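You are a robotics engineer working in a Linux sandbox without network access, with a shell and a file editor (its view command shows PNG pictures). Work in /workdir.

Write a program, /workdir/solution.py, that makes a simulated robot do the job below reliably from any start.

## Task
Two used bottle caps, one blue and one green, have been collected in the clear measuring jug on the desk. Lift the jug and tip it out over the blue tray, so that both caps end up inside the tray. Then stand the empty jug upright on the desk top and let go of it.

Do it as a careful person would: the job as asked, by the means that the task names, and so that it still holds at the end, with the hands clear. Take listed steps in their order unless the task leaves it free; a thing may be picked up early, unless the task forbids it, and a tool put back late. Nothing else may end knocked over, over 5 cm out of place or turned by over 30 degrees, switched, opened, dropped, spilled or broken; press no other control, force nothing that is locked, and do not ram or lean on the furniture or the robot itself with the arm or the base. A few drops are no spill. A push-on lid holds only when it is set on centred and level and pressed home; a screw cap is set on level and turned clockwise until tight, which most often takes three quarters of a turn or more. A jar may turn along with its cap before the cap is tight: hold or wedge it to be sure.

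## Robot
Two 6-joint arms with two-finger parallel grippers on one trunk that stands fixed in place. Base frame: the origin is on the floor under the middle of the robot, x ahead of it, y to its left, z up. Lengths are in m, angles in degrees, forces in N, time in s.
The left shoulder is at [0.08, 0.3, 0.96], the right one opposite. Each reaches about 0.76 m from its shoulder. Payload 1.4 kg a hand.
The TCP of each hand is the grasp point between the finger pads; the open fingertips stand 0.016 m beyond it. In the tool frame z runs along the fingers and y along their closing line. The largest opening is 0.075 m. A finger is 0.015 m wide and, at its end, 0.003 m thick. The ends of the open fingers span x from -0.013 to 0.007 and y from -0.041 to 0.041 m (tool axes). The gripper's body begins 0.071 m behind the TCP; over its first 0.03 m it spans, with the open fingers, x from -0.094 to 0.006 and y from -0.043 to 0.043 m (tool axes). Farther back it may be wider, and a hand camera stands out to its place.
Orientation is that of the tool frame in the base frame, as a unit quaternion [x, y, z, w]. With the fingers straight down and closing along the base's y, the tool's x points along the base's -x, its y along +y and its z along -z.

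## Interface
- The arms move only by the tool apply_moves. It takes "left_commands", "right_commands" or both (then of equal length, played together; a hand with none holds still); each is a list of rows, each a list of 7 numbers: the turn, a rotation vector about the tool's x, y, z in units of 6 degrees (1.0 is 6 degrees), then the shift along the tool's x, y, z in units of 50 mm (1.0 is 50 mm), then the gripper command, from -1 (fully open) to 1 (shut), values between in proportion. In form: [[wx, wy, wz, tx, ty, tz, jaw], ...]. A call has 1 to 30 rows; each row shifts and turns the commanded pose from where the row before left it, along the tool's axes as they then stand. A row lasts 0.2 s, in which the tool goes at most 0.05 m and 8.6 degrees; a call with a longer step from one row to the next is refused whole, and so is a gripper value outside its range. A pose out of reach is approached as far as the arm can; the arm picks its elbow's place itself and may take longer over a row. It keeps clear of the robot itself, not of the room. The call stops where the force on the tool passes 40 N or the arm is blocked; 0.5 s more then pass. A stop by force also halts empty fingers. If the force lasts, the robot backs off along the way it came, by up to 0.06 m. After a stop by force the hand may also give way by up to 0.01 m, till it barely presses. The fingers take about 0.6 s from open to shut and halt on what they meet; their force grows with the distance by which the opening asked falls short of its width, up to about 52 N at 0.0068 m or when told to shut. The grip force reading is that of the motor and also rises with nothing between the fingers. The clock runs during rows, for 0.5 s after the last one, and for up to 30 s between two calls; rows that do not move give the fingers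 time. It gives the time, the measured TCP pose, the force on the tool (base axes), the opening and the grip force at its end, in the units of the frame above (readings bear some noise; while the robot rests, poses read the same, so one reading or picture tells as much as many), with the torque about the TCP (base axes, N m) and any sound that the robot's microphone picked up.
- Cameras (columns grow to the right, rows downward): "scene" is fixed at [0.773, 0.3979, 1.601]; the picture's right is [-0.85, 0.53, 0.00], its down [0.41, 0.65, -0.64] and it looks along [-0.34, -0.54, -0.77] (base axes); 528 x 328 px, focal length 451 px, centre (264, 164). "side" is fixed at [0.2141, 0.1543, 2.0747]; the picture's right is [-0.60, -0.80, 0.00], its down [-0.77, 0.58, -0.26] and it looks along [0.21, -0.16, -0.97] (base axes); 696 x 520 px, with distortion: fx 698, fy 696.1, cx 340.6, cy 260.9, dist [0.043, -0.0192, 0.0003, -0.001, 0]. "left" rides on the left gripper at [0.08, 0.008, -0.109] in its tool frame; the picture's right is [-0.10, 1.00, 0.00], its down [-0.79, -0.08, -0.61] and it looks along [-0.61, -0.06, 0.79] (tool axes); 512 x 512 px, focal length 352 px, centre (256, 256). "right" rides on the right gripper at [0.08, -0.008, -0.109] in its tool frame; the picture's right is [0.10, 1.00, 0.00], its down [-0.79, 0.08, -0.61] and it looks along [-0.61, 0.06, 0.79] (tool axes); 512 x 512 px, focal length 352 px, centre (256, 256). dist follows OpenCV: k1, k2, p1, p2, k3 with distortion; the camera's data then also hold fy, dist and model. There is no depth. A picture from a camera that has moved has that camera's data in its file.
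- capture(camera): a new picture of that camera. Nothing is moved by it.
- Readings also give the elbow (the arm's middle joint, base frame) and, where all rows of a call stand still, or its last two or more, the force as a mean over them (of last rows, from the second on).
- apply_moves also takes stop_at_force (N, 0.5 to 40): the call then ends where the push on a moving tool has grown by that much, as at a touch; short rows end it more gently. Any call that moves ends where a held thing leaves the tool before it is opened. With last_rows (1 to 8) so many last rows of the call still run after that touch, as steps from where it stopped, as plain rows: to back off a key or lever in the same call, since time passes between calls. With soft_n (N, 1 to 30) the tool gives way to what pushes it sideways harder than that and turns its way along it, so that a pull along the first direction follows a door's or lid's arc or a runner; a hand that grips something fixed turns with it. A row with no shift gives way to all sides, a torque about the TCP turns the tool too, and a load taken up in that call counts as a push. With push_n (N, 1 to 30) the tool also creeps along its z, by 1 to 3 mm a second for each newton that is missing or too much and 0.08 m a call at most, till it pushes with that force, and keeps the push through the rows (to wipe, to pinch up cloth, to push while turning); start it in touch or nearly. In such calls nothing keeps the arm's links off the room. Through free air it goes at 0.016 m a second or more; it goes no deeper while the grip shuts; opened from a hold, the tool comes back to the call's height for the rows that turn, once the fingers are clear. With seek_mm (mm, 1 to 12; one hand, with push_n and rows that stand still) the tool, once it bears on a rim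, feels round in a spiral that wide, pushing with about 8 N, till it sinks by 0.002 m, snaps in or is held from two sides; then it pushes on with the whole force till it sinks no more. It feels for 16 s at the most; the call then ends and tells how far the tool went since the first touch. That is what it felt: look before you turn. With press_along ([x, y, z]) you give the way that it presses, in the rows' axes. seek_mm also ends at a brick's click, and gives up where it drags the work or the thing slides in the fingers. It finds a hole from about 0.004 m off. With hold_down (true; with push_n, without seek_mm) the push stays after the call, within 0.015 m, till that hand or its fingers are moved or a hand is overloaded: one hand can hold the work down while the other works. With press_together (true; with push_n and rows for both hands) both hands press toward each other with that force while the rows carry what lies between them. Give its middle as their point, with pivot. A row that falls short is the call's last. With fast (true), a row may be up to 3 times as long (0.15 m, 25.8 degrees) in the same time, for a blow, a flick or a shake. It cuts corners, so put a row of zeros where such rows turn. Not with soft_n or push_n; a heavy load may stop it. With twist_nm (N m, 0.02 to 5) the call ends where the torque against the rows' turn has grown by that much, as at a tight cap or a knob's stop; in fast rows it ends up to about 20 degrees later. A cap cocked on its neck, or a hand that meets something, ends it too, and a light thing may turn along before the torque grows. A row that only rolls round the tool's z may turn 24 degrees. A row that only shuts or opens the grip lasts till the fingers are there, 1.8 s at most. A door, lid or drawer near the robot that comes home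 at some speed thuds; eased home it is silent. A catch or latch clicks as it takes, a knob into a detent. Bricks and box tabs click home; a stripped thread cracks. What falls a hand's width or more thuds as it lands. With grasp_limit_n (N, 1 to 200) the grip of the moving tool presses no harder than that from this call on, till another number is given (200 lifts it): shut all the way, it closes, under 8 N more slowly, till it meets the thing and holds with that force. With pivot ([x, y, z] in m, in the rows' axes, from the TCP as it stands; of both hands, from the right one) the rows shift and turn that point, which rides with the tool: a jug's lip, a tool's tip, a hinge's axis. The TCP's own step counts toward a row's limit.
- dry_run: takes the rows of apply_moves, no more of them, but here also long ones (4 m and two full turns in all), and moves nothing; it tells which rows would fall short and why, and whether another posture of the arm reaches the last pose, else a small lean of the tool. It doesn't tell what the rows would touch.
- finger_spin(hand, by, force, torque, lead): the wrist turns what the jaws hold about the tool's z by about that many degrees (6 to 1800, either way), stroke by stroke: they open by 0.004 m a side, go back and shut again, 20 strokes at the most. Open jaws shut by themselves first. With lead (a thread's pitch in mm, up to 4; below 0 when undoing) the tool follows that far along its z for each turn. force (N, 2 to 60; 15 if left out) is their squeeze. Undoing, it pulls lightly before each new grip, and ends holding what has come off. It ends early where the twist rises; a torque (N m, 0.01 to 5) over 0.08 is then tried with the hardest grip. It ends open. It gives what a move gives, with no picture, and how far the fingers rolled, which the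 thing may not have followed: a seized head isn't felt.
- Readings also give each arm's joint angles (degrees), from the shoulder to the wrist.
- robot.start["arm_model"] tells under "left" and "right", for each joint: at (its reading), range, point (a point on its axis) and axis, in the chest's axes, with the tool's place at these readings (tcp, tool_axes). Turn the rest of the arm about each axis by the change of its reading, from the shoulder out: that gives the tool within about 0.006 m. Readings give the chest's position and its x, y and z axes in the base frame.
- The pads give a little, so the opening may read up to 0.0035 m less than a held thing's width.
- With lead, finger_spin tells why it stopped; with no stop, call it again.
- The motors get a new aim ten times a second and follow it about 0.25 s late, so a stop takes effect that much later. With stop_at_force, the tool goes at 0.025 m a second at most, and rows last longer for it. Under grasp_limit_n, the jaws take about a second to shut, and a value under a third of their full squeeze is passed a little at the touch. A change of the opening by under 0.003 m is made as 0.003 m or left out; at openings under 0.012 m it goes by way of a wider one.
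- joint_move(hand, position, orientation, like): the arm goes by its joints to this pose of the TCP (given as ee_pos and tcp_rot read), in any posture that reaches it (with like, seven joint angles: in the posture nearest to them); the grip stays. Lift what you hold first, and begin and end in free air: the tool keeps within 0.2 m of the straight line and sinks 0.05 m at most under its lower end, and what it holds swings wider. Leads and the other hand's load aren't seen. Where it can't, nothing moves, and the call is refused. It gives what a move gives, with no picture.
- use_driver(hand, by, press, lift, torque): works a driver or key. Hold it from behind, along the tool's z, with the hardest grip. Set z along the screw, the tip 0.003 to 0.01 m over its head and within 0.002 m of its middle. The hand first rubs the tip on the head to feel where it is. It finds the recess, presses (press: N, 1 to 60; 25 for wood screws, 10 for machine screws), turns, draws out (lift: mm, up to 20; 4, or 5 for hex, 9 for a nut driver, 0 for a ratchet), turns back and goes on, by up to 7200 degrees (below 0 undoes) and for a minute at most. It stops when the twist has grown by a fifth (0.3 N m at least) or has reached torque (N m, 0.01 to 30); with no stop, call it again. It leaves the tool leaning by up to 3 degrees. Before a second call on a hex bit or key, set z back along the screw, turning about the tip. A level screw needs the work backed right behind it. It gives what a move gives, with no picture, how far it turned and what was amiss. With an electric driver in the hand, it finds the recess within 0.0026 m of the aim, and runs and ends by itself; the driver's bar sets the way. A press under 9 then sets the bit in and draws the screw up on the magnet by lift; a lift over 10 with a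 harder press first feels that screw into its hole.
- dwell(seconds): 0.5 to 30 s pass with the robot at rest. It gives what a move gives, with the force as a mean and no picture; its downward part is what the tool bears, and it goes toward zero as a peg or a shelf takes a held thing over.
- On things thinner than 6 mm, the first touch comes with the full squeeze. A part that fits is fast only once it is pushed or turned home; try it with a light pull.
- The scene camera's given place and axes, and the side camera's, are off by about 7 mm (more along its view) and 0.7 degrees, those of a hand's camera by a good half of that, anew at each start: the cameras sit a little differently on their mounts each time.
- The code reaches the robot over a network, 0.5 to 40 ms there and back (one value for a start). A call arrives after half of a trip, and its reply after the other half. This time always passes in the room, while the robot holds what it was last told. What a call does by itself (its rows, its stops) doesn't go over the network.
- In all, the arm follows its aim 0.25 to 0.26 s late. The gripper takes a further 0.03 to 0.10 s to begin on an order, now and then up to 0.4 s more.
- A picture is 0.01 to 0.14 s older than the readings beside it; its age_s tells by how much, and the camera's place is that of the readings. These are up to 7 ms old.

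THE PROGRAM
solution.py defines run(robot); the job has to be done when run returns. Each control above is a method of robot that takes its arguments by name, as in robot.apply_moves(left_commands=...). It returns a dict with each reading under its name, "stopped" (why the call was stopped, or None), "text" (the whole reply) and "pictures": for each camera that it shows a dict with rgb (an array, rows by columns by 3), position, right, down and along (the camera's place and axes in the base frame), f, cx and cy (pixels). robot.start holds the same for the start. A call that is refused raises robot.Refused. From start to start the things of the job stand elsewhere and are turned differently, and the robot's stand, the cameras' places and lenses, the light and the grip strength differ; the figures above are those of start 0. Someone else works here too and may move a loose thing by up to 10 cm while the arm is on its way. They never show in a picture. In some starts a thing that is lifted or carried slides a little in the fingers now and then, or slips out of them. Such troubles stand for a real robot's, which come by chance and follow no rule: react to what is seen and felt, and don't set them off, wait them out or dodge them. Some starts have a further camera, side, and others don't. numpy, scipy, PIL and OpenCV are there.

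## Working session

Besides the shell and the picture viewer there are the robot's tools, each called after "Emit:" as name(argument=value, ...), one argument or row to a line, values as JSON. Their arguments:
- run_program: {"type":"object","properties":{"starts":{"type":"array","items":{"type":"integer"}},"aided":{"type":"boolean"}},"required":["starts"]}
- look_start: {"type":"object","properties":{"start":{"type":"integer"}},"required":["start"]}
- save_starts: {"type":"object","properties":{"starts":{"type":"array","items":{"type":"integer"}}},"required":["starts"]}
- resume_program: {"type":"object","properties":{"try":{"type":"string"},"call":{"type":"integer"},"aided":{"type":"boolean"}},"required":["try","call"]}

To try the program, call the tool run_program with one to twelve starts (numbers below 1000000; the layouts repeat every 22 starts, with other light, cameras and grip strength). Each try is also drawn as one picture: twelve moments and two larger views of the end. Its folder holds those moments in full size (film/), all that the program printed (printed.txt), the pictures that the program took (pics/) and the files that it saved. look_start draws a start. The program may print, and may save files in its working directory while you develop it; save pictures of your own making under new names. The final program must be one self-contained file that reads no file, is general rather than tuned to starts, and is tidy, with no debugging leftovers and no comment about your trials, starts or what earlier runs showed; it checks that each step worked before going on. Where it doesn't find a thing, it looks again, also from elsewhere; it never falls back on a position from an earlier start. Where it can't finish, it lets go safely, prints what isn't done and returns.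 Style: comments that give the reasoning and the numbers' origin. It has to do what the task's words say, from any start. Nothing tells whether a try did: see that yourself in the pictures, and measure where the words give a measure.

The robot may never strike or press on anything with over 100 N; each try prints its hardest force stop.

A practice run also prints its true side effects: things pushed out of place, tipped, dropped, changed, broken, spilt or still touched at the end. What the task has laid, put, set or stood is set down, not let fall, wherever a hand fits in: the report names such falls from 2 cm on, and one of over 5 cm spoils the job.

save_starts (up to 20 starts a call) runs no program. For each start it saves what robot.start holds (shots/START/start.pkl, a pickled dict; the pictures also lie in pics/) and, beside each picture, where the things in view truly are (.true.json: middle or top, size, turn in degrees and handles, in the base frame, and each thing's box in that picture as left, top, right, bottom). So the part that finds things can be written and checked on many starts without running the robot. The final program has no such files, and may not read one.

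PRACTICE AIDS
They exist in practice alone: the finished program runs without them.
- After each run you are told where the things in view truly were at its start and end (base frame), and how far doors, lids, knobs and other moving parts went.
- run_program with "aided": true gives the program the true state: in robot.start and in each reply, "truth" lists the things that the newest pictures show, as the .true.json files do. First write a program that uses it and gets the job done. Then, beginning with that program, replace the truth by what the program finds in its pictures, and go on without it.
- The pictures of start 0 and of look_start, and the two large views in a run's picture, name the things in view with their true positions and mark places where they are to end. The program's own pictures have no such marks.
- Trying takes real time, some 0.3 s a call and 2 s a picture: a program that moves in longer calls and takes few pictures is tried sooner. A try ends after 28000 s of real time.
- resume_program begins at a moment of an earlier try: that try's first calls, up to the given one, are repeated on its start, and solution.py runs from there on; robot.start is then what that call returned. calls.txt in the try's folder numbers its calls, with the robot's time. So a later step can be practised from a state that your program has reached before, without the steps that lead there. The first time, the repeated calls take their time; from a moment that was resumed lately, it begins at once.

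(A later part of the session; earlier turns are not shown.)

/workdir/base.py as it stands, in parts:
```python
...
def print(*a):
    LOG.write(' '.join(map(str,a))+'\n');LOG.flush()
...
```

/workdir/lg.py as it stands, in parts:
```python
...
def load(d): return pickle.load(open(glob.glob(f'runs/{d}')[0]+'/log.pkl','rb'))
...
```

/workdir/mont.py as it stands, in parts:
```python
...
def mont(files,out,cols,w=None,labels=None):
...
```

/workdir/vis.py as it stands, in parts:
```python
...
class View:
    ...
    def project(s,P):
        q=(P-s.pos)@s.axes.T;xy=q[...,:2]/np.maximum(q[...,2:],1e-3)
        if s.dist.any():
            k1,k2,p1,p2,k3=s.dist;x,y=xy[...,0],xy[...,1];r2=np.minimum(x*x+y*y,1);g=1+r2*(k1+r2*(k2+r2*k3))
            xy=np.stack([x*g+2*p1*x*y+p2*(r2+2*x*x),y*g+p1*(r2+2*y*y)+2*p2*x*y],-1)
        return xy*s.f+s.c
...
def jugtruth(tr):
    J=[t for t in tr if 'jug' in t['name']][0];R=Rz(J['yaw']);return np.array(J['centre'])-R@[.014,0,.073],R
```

```bash
cd /workdir && cat t6.py && cat vis_old.py | sed -n 1,400p
```

```text
import json,pickle,time
ROLL=100;GR=np.array([.073,0,.136])
def run(robot):
    h=Hand(robot,'right');a=h.arm;log=[];rng=np.random.default_rng(0)
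    def cap(*cams):
        out=None
        for c in cams:
            if c in robot.start['pictures']:
                r=robot.capture(camera=c);log.append(dict(tag=h.tag,cam=c,pic=r['pictures'][c],truth=r['truth'],pose=h.pose(),w=h.last['right_grip_width'],q=h.q()))
                pickle.dump(log,open('log.pkl','wb'))
                h.last['truth']=r['truth'];out=out or View(r['pictures'][c])
        return out
    def grasp(p,R,back,pitch=0,yaw=0,dy=0,dz=0):
        F=R@Rz(90);return p+R@GR+F@[-back,dy,dz],F@tool(yaw,pitch,ROLL)
    p,R=jugtruth(h.last['truth'])
    pit=0
    while a.ik(*grasp(p,R,0,pit))[1]<4: pit+=1
    def easy(p,R,back,pitch,**k):
        while a.ik(*grasp(p,R,back,pitch,**k))[1]<4: pitch+=1
        return grasp(p,R,back,pitch,**k)
    h.tag='look';L=easy(p,R,.13,20,yaw=14,dy=.02,dz=.035)
    h.path([(h.pose()[0]+[0,0,.08],h.pose()[1]),(L[0]+[0,0,.05],L[1]),L]);h.go(*L);v=cap('right','scene','side')
    votes=finger_votes(v,*h.pose(),.075);off=GRID[votes.argmax()];print('mount',off,votes.max());v.pos=v.pos+off@v.axes
    p,R=jugtruth(h.last['truth']);res=locate(v,p,R,.04,.04,15);sc,p1,R1,parts=res[0]
    print('look',sc,np.round(parts,2),(p1-p)*1000,np.degrees(Rot.from_matrix(R1@R.T).as_rotvec()));cv2.imwrite('look.png',overlay(v,p1,R1));p,R=p1,R1
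    h.tag='mid';P=easy(p,R,.07,10,yaw=8,dy=.0,dz=.01);h.go(*P,step=.02);h.go(*P);v=cap('right')
    h.tag='pre';P=easy(p,R,.034,pit);h.go(*P,jaw=0.1,step=.02);h.go(*P);v=cap('right');v.pos=v.pos+off@v.axes
    cv2.imwrite('pre.png',overlay(v,p,R))
    G=grasp(p,R,.005,pit)
    h.tag='in';h.go(*G,step=.01);h.go(*G);cap('right','scene')
    h.tag='shut';h.grip(1,2);cap('right','scene')
    up=G[0]-.01*R[:,1]+[0,0,.08]
    h.tag='lift';h.go(up,G[1],step=.02);h.go(up,G[1]);cap('right','scene')
    T=truth(h.last,'tray')[0];tc=np.array(T['centre'])
    Rt=tool(0,pit,ROLL);best=None
    def pose(psi,pitch,t):
        F=Rz(psi)@Ry(pitch*min(1,t/60))@Rx(-t);lip=np.array([0,.14,.009]);foot=np.array([0,.12,-.136])
        pp=np.r_[tc[:2]-.03*Rz(psi)[:2,1],0]-F@lip;pp[2]=.835-min((F@lip)[2],(F@foot)[2])
        return pp,F@Rt
    for pitch in (0,10,20):
        for psi in range(-60,90,5):
            mm=min(min(m,sp*300) for q,m,sp in (a.ik(*pose(psi,pitch,t)) for t in range(0,131,10)))
            if best is None or mm>best[0]: best=(mm,psi,pitch)
        if best[0]>4: break
    _,psi,sig=best;print(best)
    h.tag='carry';h.go(*pose(psi,sig,0),step=.03);h.go(*pose(psi,sig,0));cap('right','scene','side')
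    t0=0
    for t in (25,60,90,100,110,120):
        h.tag=f'tip{t}';h.path([pose(psi,sig,u) for u in np.linspace(t0,t,1+max(2,(t-t0)//5))[1:]],turn=3 if t>90 else 8);t0=t
    cap('right','scene','side')
    h.tag='back';h.path([pose(psi,sig,u) for u in np.linspace(t0,0,19)[1:]])
    h.tag='ret';h.go(up,G[1],step=.03);h.go(up,G[1]);cap('right','scene')
    h.tag='down';h.go(G[0]+[0,0,.02],G[1],step=.02);h.go(G[0]+[0,0,.02],G[1]);h.go(*G,step=.008);h.go(G[0]-[0,0,.008],G[1])
    h.tag='open';h.grip(0.1,2)
    h.tag='out';h.path([P,L],step=.02);cap('right','scene','side')
import cv2
import numpy as np
from scipy.spatial.transform import Rotation as Rot
from kin import rv,Rz
DESK_Z=0.76
JUG_H,JUG_R0,JUG_R1,SPOUT=0.145,0.050,0.060,0.0725
BAR_X,BAR_FOOT,BAR_TOP,BEND,BAR_THICK,BAR_WIDE=0.0945,0.033,0.136,0.018,0.0105,0.020
TICK_Z=np.array([23.5,39.5,55,70,84.3,98.2,111.5,124.8])/1000
TICK_A=(-111.,-101.5,-94.)
def unit(v): return v/np.maximum(np.linalg.norm(v,axis=-1,keepdims=True),1e-9)
class View:
    BINS=12
    def __init__(s,pic):
        s.rgb=np.asarray(pic['rgb'],np.float32);s.pos=np.array(pic['position'],float)
        s.axes=Rot.from_matrix(np.array([pic['right'],pic['down'],pic['along']],float)).as_matrix()
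        s.f=np.array([pic['f'],pic.get('fy',pic['f'])]);s.c=np.array([pic['cx'],pic['cy']])-0.5
        s.dist=np.array(pic.get('dist',np.zeros(5)),float);s.size=np.array(s.rgb.shape[1::-1]);s._maps=None
    def project(s,P):
        q=(P-s.pos)@s.axes.T;xy=q[...,:2]/np.maximum(q[...,2:],1e-3)
        if s.dist.any():
            k1,k2,p1,p2,k3=s.dist;x,y=xy[...,0],xy[...,1];r2=np.minimum(x*x+y*y,1);g=1+r2*(k1+r2*(k2+r2*k3))
            xy=np.stack([x*g+2*p1*x*y+p2*(r2+2*x*x),y*g+p1*(r2+2*y*y)+2*p2*x*y],-1)
        return xy*s.f+s.c
    def rays(s,uv):
        uv=np.asarray(uv,float);K=np.array([[s.f[0],0,s.c[0]],[0,s.f[1],s.c[1]],[0,0,1]])
        xy=cv2.undistortPoints(uv.reshape(-1,1,2),K,s.dist).reshape(uv.shape)
        return np.concatenate([xy,np.ones_like(xy[...,:1])],-1)@s.axes
    def onto(s,uv,z):
        d=s.rays(uv);return s.pos+d*((z-s.pos[2])/np.minimum(d[...,2:],-1e-3))
    def maps(s):
        if s._maps is None:
            grey=s.rgb.mean(2);level=np.percentile(grey,70)
            lg=np.log(s.rgb+0.25*level)
            lum=lg.mean(2);tint=lg[...,2]-lg[...,0];red=lg[...,0]-lg[...,1:].mean(2)
            dark=cv2.blur(s.rgb.max(2),(3,3))<0.38*level
            dark=cv2.dilate(cv2.morphologyEx(dark.astype(np.uint8),cv2.MORPH_OPEN,np.ones((3,3))),np.ones((9,9)))>0
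            x,y=np.meshgrid(*[np.arange(-12,13)]*2);out=np.zeros((2,s.BINS)+grey.shape,np.float32)
            def z(im,k):
                r=cv2.filter2D(im,-1,(k-k.mean()).astype(np.float32));return r/(1.48*np.median(np.abs(r[~dark][::7]))+1e-6)
            for b in range(s.BINS):
                a=np.pi*b/s.BINS;al=x*np.cos(a)+y*np.sin(a);ac=y*np.cos(a)-x*np.sin(a)
                g=np.exp(-al**2/(2*4.5**2)-ac**2/(2*1.0**2))
                out[0,b]=z(lum,ac*g)**2+z(lum,(1-ac**2)*g)**2+0.5*z(tint,ac*np.exp(-al**2/(2*4.5**2)-ac**2/(2*1.5**2)))**2
                out[1,b]=np.maximum(z(red,(1-(ac/1.3)**2)*np.exp(-al**2/(2*3**2)-ac**2/(2*1.3**2))),0)**2
            out=np.log1p(out/4)
            for m in out:
                m-=cv2.blur(m.mean(0),(9,9))
            out=np.tanh(out/1.5);out[...,dark]=0
            out[...,[0,-1],:]=0;out[...,[0,-1]]=0
            s._maps=out.reshape(-1,*grey.shape);s.dark=dark
        return s._maps
def radius(z): return JUG_R0+(JUG_R1-JUG_R0)*z/JUG_H
def wall(a,z):
    a,z=np.broadcast_arrays(np.radians(a),z);return np.stack([radius(z)*np.cos(a),radius(z)*np.sin(a),z],-1)
def outline(eye):
    """points, tangents, part (0 body,1 handle/spout,2 ticks)"""
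    L=[];rho=np.hypot(*eye[:2]);az=np.degrees(np.arctan2(eye[1],eye[0]))
    if rho>radius(eye[2]):
        d=np.degrees(np.arccos(radius(eye[2])/rho))
        L+=[(wall(az+k*d,np.linspace(.002,JUG_H-.002,29)),0) for k in(-1,1)]
    L.append((wall(np.linspace(-180,180,49),JUG_H),0))
    L.append((wall(az+np.linspace(-90,90,25),0.),0))
    b=np.radians(np.linspace(0,90,7))
    mid=np.r_[np.c_[np.full(16,BAR_X),np.linspace(BAR_FOOT+.006,BAR_TOP-BEND,17)[:-1]],np.c_[BAR_X-BEND+BEND*np.cos(b),BAR_TOP-BEND+BEND*np.sin(b)],np.c_[np.linspace(BAR_X-BEND,JUG_R1,4)[1:],np.full(3,BAR_TOP)]]
    mid=np.insert(mid,1,0,axis=1);t=unit(np.gradient(mid,axis=0));m=unit(np.cross(t,mid-eye))
    semi=np.array([BAR_THICK,BAR_WIDE,BAR_THICK])/2
    off=semi*unit(m*semi)
    L+=[(mid+off,1),(mid-off,1)]
    e=unit(np.cross(m[0],mid[0]-eye));e*=-np.sign(e[2]);b=np.radians(np.linspace(20,160,6))[:,None]
    L.append((mid[0]+semi*unit((np.cos(b)*m[0]+np.sin(b)*e)*semi),1))
    if np.cos(np.radians(az-TICK_A[1]))*rho>radius(eye[2]):
        L+=[(wall(np.linspace(TICK_A[0],TICK_A[1+i%2],3+2*(i%2)),z),2) for i,z in enumerate(TICK_Z)]
    return (np.vstack([(p[1:]+p[:-1])/2 for p,_ in L]),np.vstack([np.diff(p,axis=0) for p,_ in L]),np.concatenate([np.full(len(p)-1,k) for p,k in L]))
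def draw(v,p,R):
    P,T,part=outline((v.pos-p)@R);uv=v.project(P@R.T+p);d=v.project((P+T*.1)@R.T+p)-uv
    b=np.round(np.arctan2(d[:,1],d[:,0])/np.pi*v.BINS).astype(int)%v.BINS+v.BINS*(part==2)
    return P,uv,b,part
def lookup(M,b,uv):
    u=np.clip(uv[...,0],0,M.shape[2]-1.001);w=np.clip(uv[...,1],0,M.shape[1]-1.001);i=u.astype(int);j=w.astype(int);u=u-i;w=w-j
    return (M[b,j,i]*(1-u)+M[b,j,i+1]*u)*(1-w)+(M[b,j+1,i]*(1-u)+M[b,j+1,i+1]*u)*w
MID=np.array([0.02,0,0.075])
def refine(v,p,R,rng,size=1.,up=None):
    M=v.maps();c=p+R@MID;dist=np.linalg.norm(c-v.pos);px=dist/v.f[0]
    ray=unit(c-v.pos);A=np.array([unit(np.cross(ray,v.axes[1])),v.axes[1],ray])
    C=np.diag((size*np.r_[1.5*px,1.5*px,.015*dist,.025,.025,.05])**2)
    for it in range(22):
        if it%4==0: P,_,b,part=draw(v,c-R@MID,R)
        x=rng.multivariate_normal(np.zeros(6),C,240);x[0]=0
        Rs=rv(x[:,3:])@R;cs=c+x[:,:3]@A
        sc=lookup(M,b,v.project((P-MID)@Rs.transpose(0,2,1)+cs[:,None])).mean(1)
        if up is not None: sc=sc-0.005*((Rs[:,:,2]-up)**2).sum(1)/0.07**2
        top=x[np.argsort(-sc)[:30]];m=top.mean(0);C=0.5*C+0.5*top.T@top/len(top)
        c=c+m[:3]@A;R=rv(m[3:])@R
    p=c-R@MID;P,uv,b,part=draw(v,p,R);val=lookup(M,b,uv)
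    return val.mean(),p,R,[val[part==k].mean() if (part==k).any() else 0 for k in range(3)]
def shifts(M,b,uv,reach):
    acc=np.zeros((2*reach+1,)*2,np.float32);H,W=M.shape[1:]
    for k,(u,w) in zip(b,np.round(uv).astype(int)):
        u0,u1,w0,w1=max(u-reach,0),min(u+reach+1,W),max(w-reach,0),min(w+reach+1,H)
        if u0<u1 and w0<w1: acc[w0-w+reach:w1-w+reach,u0-u+reach:u1-u+reach]+=M[k,w0:w1,u0:u1]
    return acc
def locate(v,p,R,reach,depth,turn,lean=6,rng=np.random.default_rng(0)):
    M=v.maps();c=p+R@MID;dist=np.linalg.norm(c-v.pos);ray=unit(c-v.pos)
    soft=np.array([cv2.GaussianBlur(cv2.dilate(m,np.ones((3,3))),(0,0),1) for m in M])
    n=int(reach/dist*v.f[0]);cands=[]
    step=5/(0.06/dist*v.f[0])*dist*.5
    for dd in np.linspace(-depth,depth,2*int(np.ceil(depth/step))+1):
        for roll in np.arange(-lean,lean+.1,2.):
            R1=rv(ray*np.radians(roll))@R;axis=c+ray*dd-R1[:,0]*MID[0]-R1[:,2]*MID[2]
            P,uv,b,part=draw(v,axis,R1);acc=shifts(soft,b[part==0],uv[part==0],n)
            peak=np.argwhere((acc>=cv2.dilate(acc,np.ones((5,5)))));peak=peak[np.argsort(-acc[tuple(peak.T)])[:40]]
            for yaw in np.arange(-turn,turn+.1,2.5):
                R2=R1@Rz(yaw);P,uv,b,part=draw(v,axis,R2);k=part>0;sh=peak[:,::-1]-n
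                sc=(acc[tuple(peak.T)]+lookup(soft,b[k],uv[k]+sh[:,None]).sum(1))/len(P);i=sc.argmax()
                cands.append((sc[i],axis,R2,sh[i]))
    cands.sort(key=lambda t:-t[0]);res=[];seen=[]
    for sc,axis,R2,sh in cands:
        c=axis+R2@MID;r0=unit(c-v.pos);r1=unit(v.rays(v.project(c)+sh));p2=v.pos+r1*np.linalg.norm(c-v.pos)-R2@MID
        key=v.project(np.array([p2,p2+R2@[0,0,JUG_H],p2+R2@[BAR_X,0,.08]]))
        if any(np.abs(key-k).max()<5 for k in seen): continue
        seen.append(key);res.append(refine(v,p2,R2,rng,up=R[:,2]))
        if len(res)==5: break
    return sorted(res,key=lambda t:-t[0])
FINGER=np.array([[6,5.8,-4],[6,2.2,16],[6,0,16],[-4,0,16],[-17.5,0,1]])/1000
GRID=np.stack(np.meshgrid(np.arange(-11,11.1,.5),np.arange(-11,11.1,.5),np.arange(-16,16.1,1.)),-1).reshape(-1,3)/1000
def finger_votes(v,p,R,w):
    lum=cv2.GaussianBlur(np.log(v.rgb.mean(2)+10),(0,0),1);gy,gx=np.gradient(lum);total=0
    for k in(-1,1):
        L=(FINGER+[0,w/2+.0002,0])*[1,k,1]@R.T+p
        for a,b,n in zip(L,L[1:],(12,2,6,6)):
            d=v.project(b)-v.project(a);nx,ny=k*unit(np.array([-d[1],d[0]]))
            M=np.tanh((gx*nx+gy*ny)/.15)[None]
            P=a+np.outer((np.arange(n)+.5)/n,b-a)
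            total=total+lookup(M,0,v.project(P-(GRID@v.axes)[:,None])).sum(1)
    return total/52
def overlay(v,p,R,k=2,gain=1.5):
    im=cv2.resize(np.clip(v.rgb[...,::-1]*gain,0,255).astype(np.uint8),None,fx=k,fy=k,interpolation=cv2.INTER_CUBIC)
    P,uv,b,part=draw(v,p,R)
    for (u,w),q in zip(uv,part): cv2.circle(im,(int((u+.5)*k),int((w+.5)*k)),1,[(0,255,255),(255,0,255),(0,255,0)][q],-1)
    return im
def jugtruth(tr):
    J=[t for t in tr if 'jug' in t['name']][0];R=Rz(J['yaw']);return np.array(J['centre'])-R@[.014,0,.073],R
```

```bash
cd /workdir && cat mont.py po.py lg.py show.py && cat shots/0/pics/*scene*.true.json | head -c 3000; ls shots/0 shots/0/pics; python3 -c "
import pickle
for s in range(40):
    d=pickle.load(open(f'shots/{s}/start.pkl','rb'))
    print(s,[ (k,p['rgb'].shape[:2],round(p['f'])) for k,p in d['pictures'].items()])
print(d.keys())"
```

```text
import sys,cv2,numpy as np,os
def mont(files,out,cols,w=None,labels=None):
    ims=[cv2.imread(f) if isinstance(f,str) else f for f in files]
    ims=[i if i is not None else np.zeros((100,100,3),np.uint8) for i in ims]
    if w: ims=[cv2.resize(i,(w,int(i.shape[0]*w/i.shape[1])),interpolation=cv2.INTER_AREA if w<i.shape[1] else cv2.INTER_CUBIC) for i in ims]
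    H=max(i.shape[0] for i in ims);W=max(i.shape[1] for i in ims)
    rows=(len(ims)+cols-1)//cols
    M=np.zeros((rows*H,cols*W,3),np.uint8)
    for k,i in enumerate(ims):
        r,c=divmod(k,cols);M[r*H:r*H+i.shape[0],c*W:c*W+i.shape[1]]=i
        if labels: cv2.putText(M,str(labels[k]),(c*W+3,r*H+16),0,0.55,(0,255,255),2)
    cv2.imwrite(out,M)
if __name__=='__main__':
    cam=sys.argv[1];a,b=int(sys.argv[2]),int(sys.argv[3])
    mont([f'shots/{s}/pics/000_{cam}.png' for s in range(a,b)],sys.argv[4],int(sys.argv[5]),int(sys.argv[6]),list(range(a,b)))
import pickle,json,glob,numpy as np
from kin import *
np.set_printoptions(precision=0,suppress=True)
def things(s):
    T={}
    for f in glob.glob(f'shots/{s}/pics/*.true.json'):
        for t in json.load(open(f))['things']: T[t['name']]=t
    return T
if __name__=='__main__':
  st=pickle.load(open('shots/1/start.pkl','rb'));a=Arm(st,'right')
  print(a.ik(np.array([.721,-.095,.855]),tool(5,25)),a.ik(np.array([.444,.042,1.02]),tool(30,25*(1-115/122),-115)),a.sign)
  for s in range(22):
    st=pickle.load(open(f'shots/{s}/start.pkl','rb'));a=Arm(st,'right');T=things(s);J=T['measuring jug'];c=np.array(T['plastic tray']['centre'])
    g=np.array(J['handles'][0]);g[2]=.855;az=J['yaw']+90
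    for th in range(35,5,-1):
        R=tool(az+5,th);p=g-.009*Rz(az)[:,0]
        if a.ik(p,R)[2]>.012: break
    # frame F: x along approach, y to spout, origin at grip
    Rt=tool(0,th);lip=np.array([.009,.167,.05]);out=[]
    for psi in range(-60,120,15):
        mx=0
        for t in range(85,180,5):
            F=Rz(psi)@Rx(-t);p=np.r_[c[:2],.83]-F@lip
            q,m,sp=a.ik(p,F@Rt)
            if m<4 or sp<.01: break
            mx=t
        out.append(mx)
    print(s,th,out)
import pickle,sys,glob,cv2
from mont import mont
def load(d): return pickle.load(open(glob.glob(f'runs/{d}')[0]+'/log.pkl','rb'))
if __name__=='__main__':
    ims=[];lab=[]
    for d in sys.argv[1].split(','):
        for e in load(d):
            if e['tag'] in sys.argv[2].split(',') and e['cam'] in sys.argv[3].split(','): ims.append(e['pic']['rgb'][...,::-1].copy());lab.append(d[-7:]+' '+e['tag'])
    mont(ims,'v/a.png',int(sys.argv[4]),int(sys.argv[5]),lab)
import sys,glob
from mont import mont
d=sys.argv[1]
if d=='last': d=sorted(glob.glob('runs/*'))[-1]
else: d=glob.glob(f'runs/{d}*')[0]
pat=sys.argv[2];cols=int(sys.argv[3]);w=int(sys.argv[4])
f=[x for x in sorted(glob.glob(d+'/pics/*.png')) if any(p in x.split('/')[-1] for p in pat.split(',')) and '/000_' not in x]
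if len(sys.argv)>5: f=f[int(sys.argv[5]):int(sys.argv[6])]
mont(f,'v/a.png',cols,w,[x.split('/')[-1][:-4] for x in f])
{"time_s": 0.0, "things": [{"name": "measuring jug", "centre": [0.721, -0.014, 0.833], "size": [0.173, 0.12, 0.145], "yaw": -90.0, "tilt": 1, "foot_top_z": [0.76, 0.906], "handles": [[0.721, -0.095, 0.84]], "box": [135, 225, 208, 322]}, {"name": "plastic tray", "centre": [0.452, -0.026, 0.782], "size": [0.27, 0.228, 0.045], "yaw": -7.0, "tilt": 0, "foot_top_z": [0.76, 0.805], "box": [213, 159, 369, 284]}, {"name": "used bottle cap", "centre": [0.74, -0.02, 0.77], "size": [0.031, 0.03, 0.012], "yaw": -90.0, "tilt": 1, "foot_top_z": [0.764, 0.777], "box": [160, 283, 176, 300]}, {"name": "used bottle cap", "centre": [0.7, 0.02, 0.771], "size": [0.031, 0.03, 0.012], "yaw": -90.0, "tilt": 1, "foot_top_z": [0.764, 0.777], "box": [188, 290, 204, 307]}, {"name": "plaster flake", "centre": [0.659, 0.038, 0.761], "size": [0.03, 0.021, 0.002], "yaw": -90.0, "tilt": 0, "foot_top_z": [0.76, 0.762], "box": [214, 289, 225, 304]}, {"name": "desk bin pedal", "centre": [0.749, 0.52, 0.789], "handles": [[0.675, 0.52, 0.798]], "moves": "turns", "axis": [0.0, -1.0, 0.0], "pivot": [0.805, 0.52, 0.79], "now": -0.0, "shut_open": [0.0, 10.0]}]}shots/0:
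pics
start.pkl

shots/0/pics:
000_left.json
000_left.png
000_left.true.json
000_right.json
000_right.png
000_right.true.json
000_scene.json
000_scene.png
000_scene.true.json
000_side.json
000_side.png
000_side.true.json
0 [('scene', (328, 528), 451), ('right', (512, 512), 352), ('left', (512, 512), 352), ('side', (520, 696), 698)]
1 [('scene', (328, 528), 451), ('right', (512, 512), 352), ('left', (512, 512), 352), ('side', (520, 696), 522)]
2 [('scene', (328, 528), 397), ('right', (512, 512), 352), ('left', (512, 512), 352), ('side', (520, 696), 698)]
3 [('scene', (328, 528), 451), ('right', (512, 512), 352), ('left', (512, 512), 352), ('side', (520, 696), 698)]
4 [('scene', (328, 528), 405), ('right', (512, 512), 352), ('left', (512, 512), 352), ('side', (520, 696), 698)]
5 [('scene', (328, 528), 379), ('right', (512, 512), 352), ('left', (512, 512), 352), ('side', (520, 696), 671)]
6 [('scene', (328, 528), 451), ('right', (512, 512), 352), ('left', (512, 512), 352), ('side', (520, 696), 504)]
7 [('scene', (328, 528), 451), ('right', (512, 512), 352), ('left', (512, 512), 352), ('side', (520, 696), 562)]
8 [('scene', (328, 528), 451), ('right', (512, 512), 352), ('left', (512, 512), 352), ('side', (520, 696), 698)]
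9 [('scene', (328, 528), 416), ('right', (512, 512), 352), ('left', (512, 512), 352), ('side', (520, 696), 557)]
10 [('scene', (328, 528), 451), ('right', (512, 512), 352), ('left', (512, 512), 352), ('side', (520, 696), 586)]
11 [('scene', (328, 528), 451), ('right', (512, 512), 352), ('left', (512, 512), 352), ('side', (520, 696), 698)]
12 [('scene', (328, 528), 389), ('right', (512, 512), 352), ('left', (512, 512), 352), ('side', (520, 696), 698)]
13 [('scene', (328, 528), 383), ('right', (512, 512), 352), ('left', (512, 512), 352), ('side', (520, 696), 698)]
14 [('scene', (328, 528), 338), ('right', (512, 512), 352), ('left', (512, 512), 352), ('side', (520, 696), 698)]
15 [('scene', (328, 528), 436), ('right', (512, 512), 352), ('left', (512, 512), 352), ('side', (520, 696), 612)]
16 [('scene', (328, 528), 372), ('right', (512, 512), 352), ('left', (512, 512), 352), ('side', (520, 696), 698)]
17 [('scene', (328, 528), 311), ('right', (512, 512), 352), ('left', (512, 512), 352), ('side', (520, 696), 698)]
18 [('scene', (328, 528), 359), ('right', (512, 512), 352), ('left', (512, 512), 352), ('side', (520, 696), 698)]
19 [('scene', (328, 528), 393), ('right', (512, 512), 352), ('left', (512, 512), 352), ('side', (520, 696), 698)]
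20 [('scene', (328, 528), 451), ('right', (512, 512), 352), ('left', (512, 512), 352), ('side', (520, 696), 555)]
21 [('scene', (328, 528), 451), ('right', (512, 512), 352), ('left', (512, 512), 352), ('side', (520, 696), 493)]
22 [('scene', (328, 528), 387), ('right', (512, 512), 352), ('left', (512, 512), 352), ('side', (520, 696), 698)]
23 [('scene', (328, 528), 402), ('right', (512, 512), 352), ('left', (512, 512), 352), ('side', (520, 696), 698)]
24 [('scene', (328, 528), 393), ('right', (512, 512), 352), ('left', (512, 512), 352), ('side', (520, 696), 615)]
25 [('scene', (328, 528), 451), ('right', (512, 512), 352), ('left', (512, 512), 352), ('side', (520, 696), 583)]
26 [('scene', (328, 528), 451), ('right', (512, 512), 352), ('left', (512, 512), 352), ('side', (520, 696), 698)]
27 [('scene', (328, 528), 372), ('right', (512, 512), 352), ('left', (512, 512), 352), ('side', (520, 696), 698)]
28 [('scene', (328, 528), 326), ('right', (512, 512), 352), ('left', (512, 512), 352), ('side', (520, 696), 698)]
29 [('scene', (328, 528), 451), ('right', (512, 512), 352), ('left', (512, 512), 352), ('side', (520, 696), 480)]
30 [('scene', (328, 528), 451), ('right', (512, 512), 352), ('left', (512, 512), 352), ('side', (520, 696), 698)]
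31 [('scene', (328, 528), 410), ('right', (512, 512), 352), ('left', (512, 512), 352), ('side', (520, 696), 698)]
32 [('scene', (328, 528), 413), ('right', (512, 512), 352), ('left', (512, 512), 352), ('side', (520, 696), 568)]
33 [('scene', (328, 528), 451), ('right', (512, 512), 352), ('left', (512, 512), 352), ('side', (520, 696), 469)]
34 [('scene', (328, 528), 384), ('right', (512, 512), 352), ('left', (512, 512), 352), ('side', (520, 696), 698)]
35 [('scene', (328, 528), 451), ('right', (512, 512), 352), ('left', (512, 512), 352), ('side', (520, 696), 555)]
36 [('scene', (328, 528), 426), ('right', (512, 512), 352), ('left', (512, 512), 352), ('side', (520, 696), 698)]
37 [('scene', (328, 528), 360), ('right', (512, 512), 352), ('left', (512, 512), 352), ('side', (520, 696), 698)]
38 [('scene', (328, 528), 363), ('right', (512, 512), 352), ('left', (512, 512), 352), ('side', (520, 696), 694)]
39 [('scene', (328, 528), 451), ('right', (512, 512), 352), ('left', (512, 512), 352), ('side', (520, 696), 465)]
dict_keys(['stopped', 'text', 't', 'left_ee_pos', 'left_tcp_rot', 'left_wrist_force', 'left_wrist_torque', 'left_grip_width', 'left_gripper_force', 'left_joint angles', 'left_elbow', 'right_ee_pos', 'right_tcp_rot', 'right_wrist_force', 'right_wrist_torque', 'right_grip_width', 'right_gripper_force', 'right_joint angles', 'right_elbow', 'chest position', 'chest axes', 'pictures', 'arm_model'])
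```

View /workdir/start0/pics/000_scene.png

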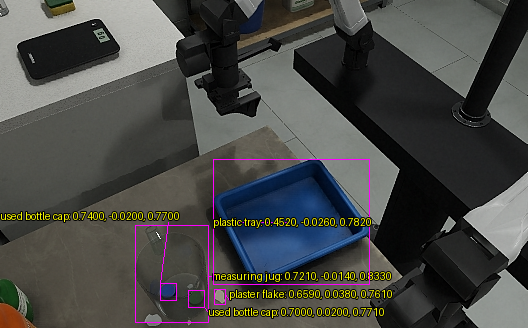

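```bash
cd /workdir && python3 mont.py scene 0 20 v/a.png 4 480 && python3 mont.py side 0 12 v/b.png 4 480
```

```text
(no output)
```

View /workdir/v/a.png

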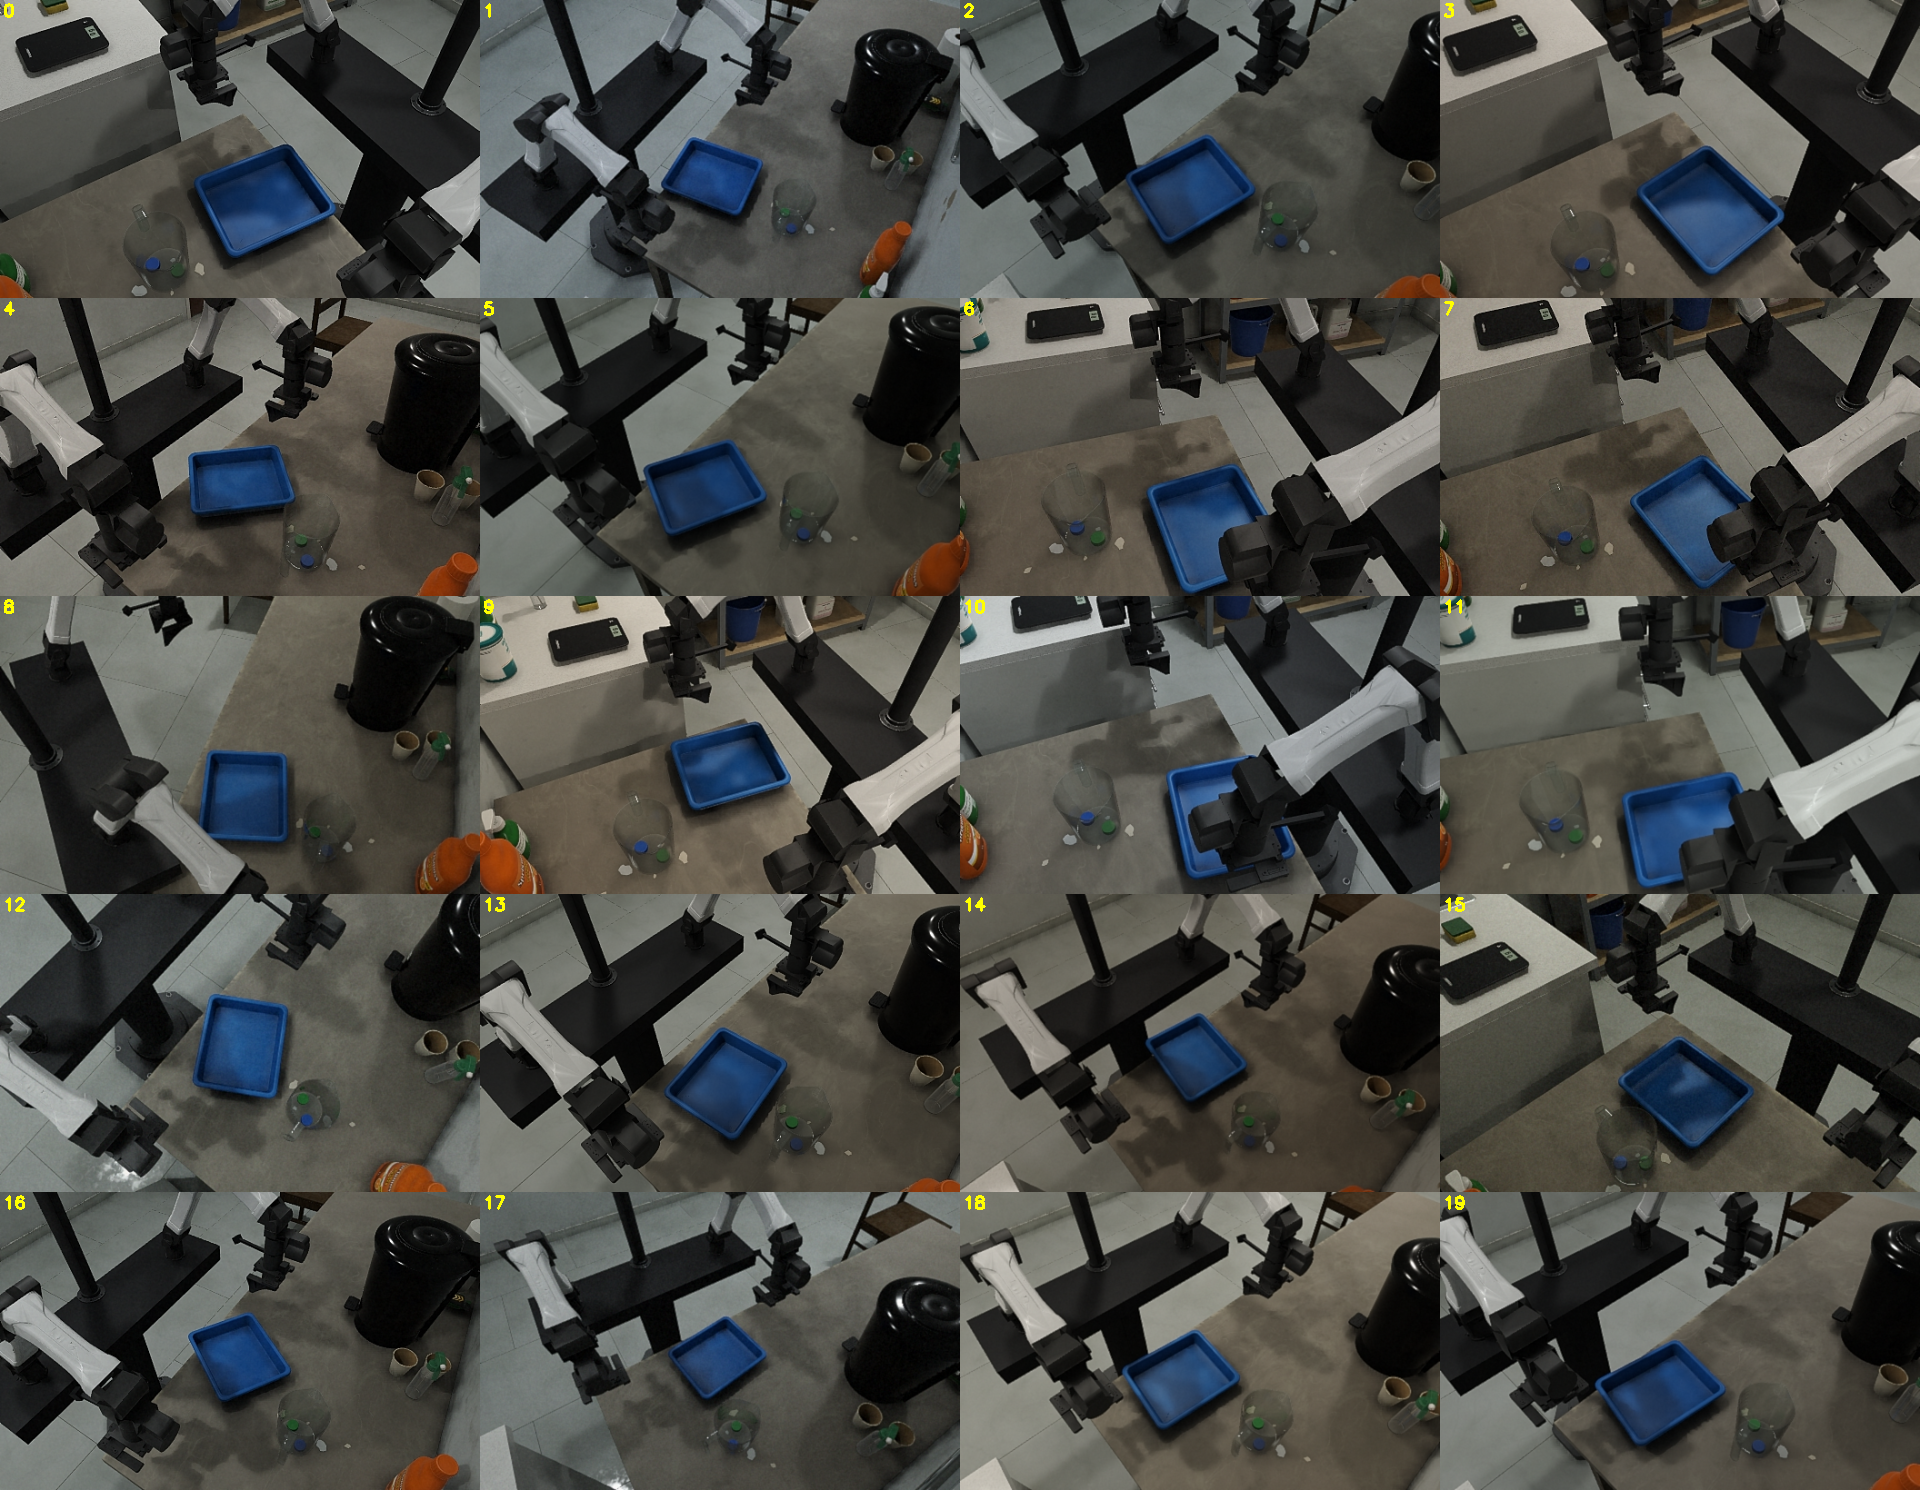

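View /workdir/v/b.png

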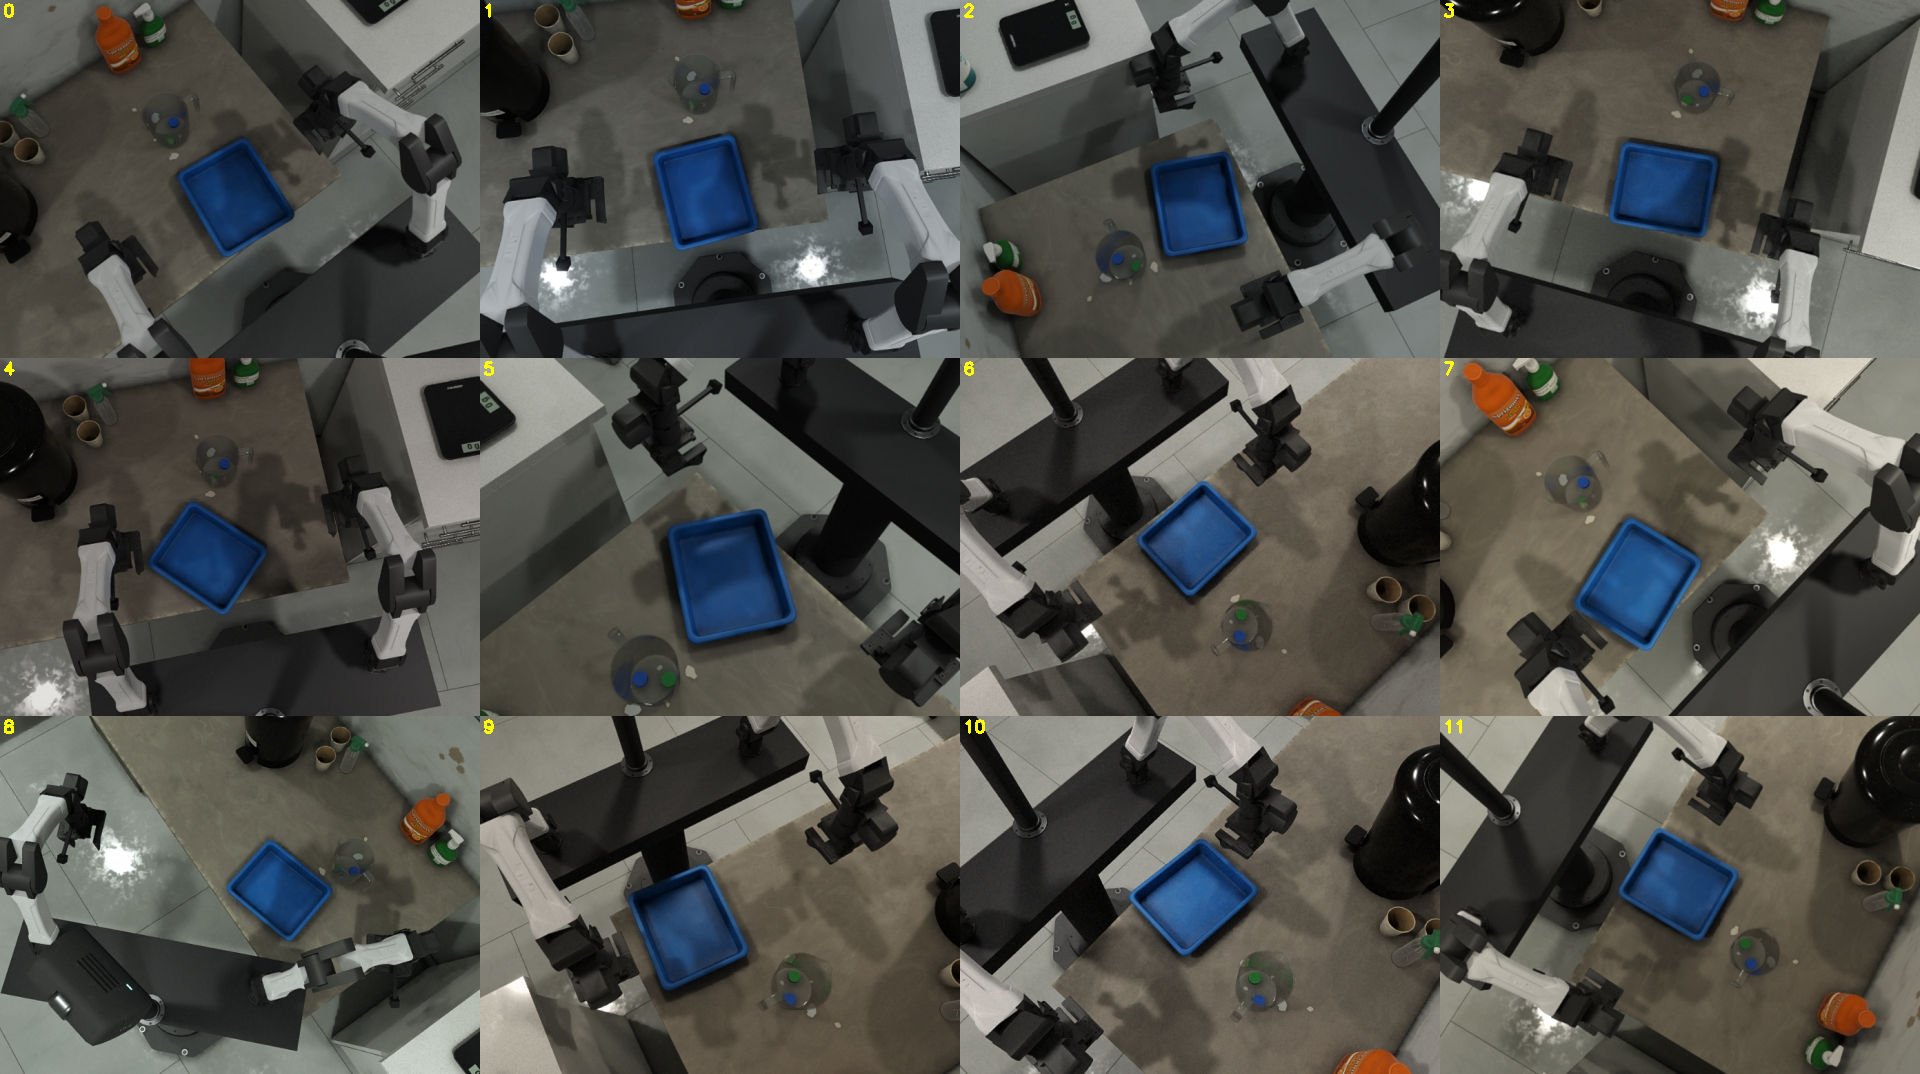

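```bash
cd /workdir && cat > col.py <<'E'
import pickle,json,glob,numpy as np,cv2
from vis import *
from mont import mont
np.set_printoptions(precision=2,suppress=True,linewidth=200)
def load(s):
    st=pickle.load(open(f'shots/{s}/start.pkl','rb'));T=[]
    for f in sorted(glob.glob(f'shots/{s}/pics/*.true.json')):
        for t in json.load(open(f))['things']:
            if not any(t['name']==u['name'] and t['centre']==u['centre'] for u in T): T.append(t)
    return st,T
def top(v,c,z,half,px):
    g=np.arange(-half,half+1e-9,px);X,Y=np.meshgrid(c[0]+g,c[1]+g);uv=v.project(np.stack([X,Y,X*0+z],-1)).astype(np.float32)
    return cv2.remap(v.rgb,uv,None,cv2.INTER_LINEAR)
if __name__=='__main__':
    ims=[]
    for s in range(40):
        st,T=load(s);p,R=jugtruth(T)
        caps=[np.round((np.array(t['centre'])-p)@R*1000) for t in T if 'cap' in t['name']]
        if s<22: print(s,p,caps)
        for c in('scene','side'):
            v=View(st['pictures'][c]);im=top(v,p,.775,.09,.0012)
            ims.append(np.clip(im[...,::-1]*130/np.median(v.rgb.mean(2)),0,255).astype(np.uint8))
    mont(ims,'v/a.png',12,None,[i//2 for i in range(80)])
E
python3 col.py
```

```text
0 [0.72 0.   0.76] [array([20., 19., 10.]), array([-20., -21.,  11.])]Traceback (most recent call last):
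  File "/workdir/col.py", line 17, in <module>
    st,T=load(s);p,R=jugtruth(T)
         ~~~~^^^
  File "/workdir/col.py", line 9, in load
    if not any(t['name']==u['name'] and t['centre']==u['centre'] for u in T): T.append(t)
           ~~~^^^^^^^^^^^^^^^^^^^^^^^^^^^^^^^^^^^^^^^^^^^^^^^^^^^^^^^^^^^^^^
  File "/workdir/col.py", line 9, in <genexpr>
    if not any(t['name']==u['name'] and t['centre']==u['centre'] for u in T): T.append(t)
                                        ~^^^^^^^^^^
KeyError: 'centre'
```

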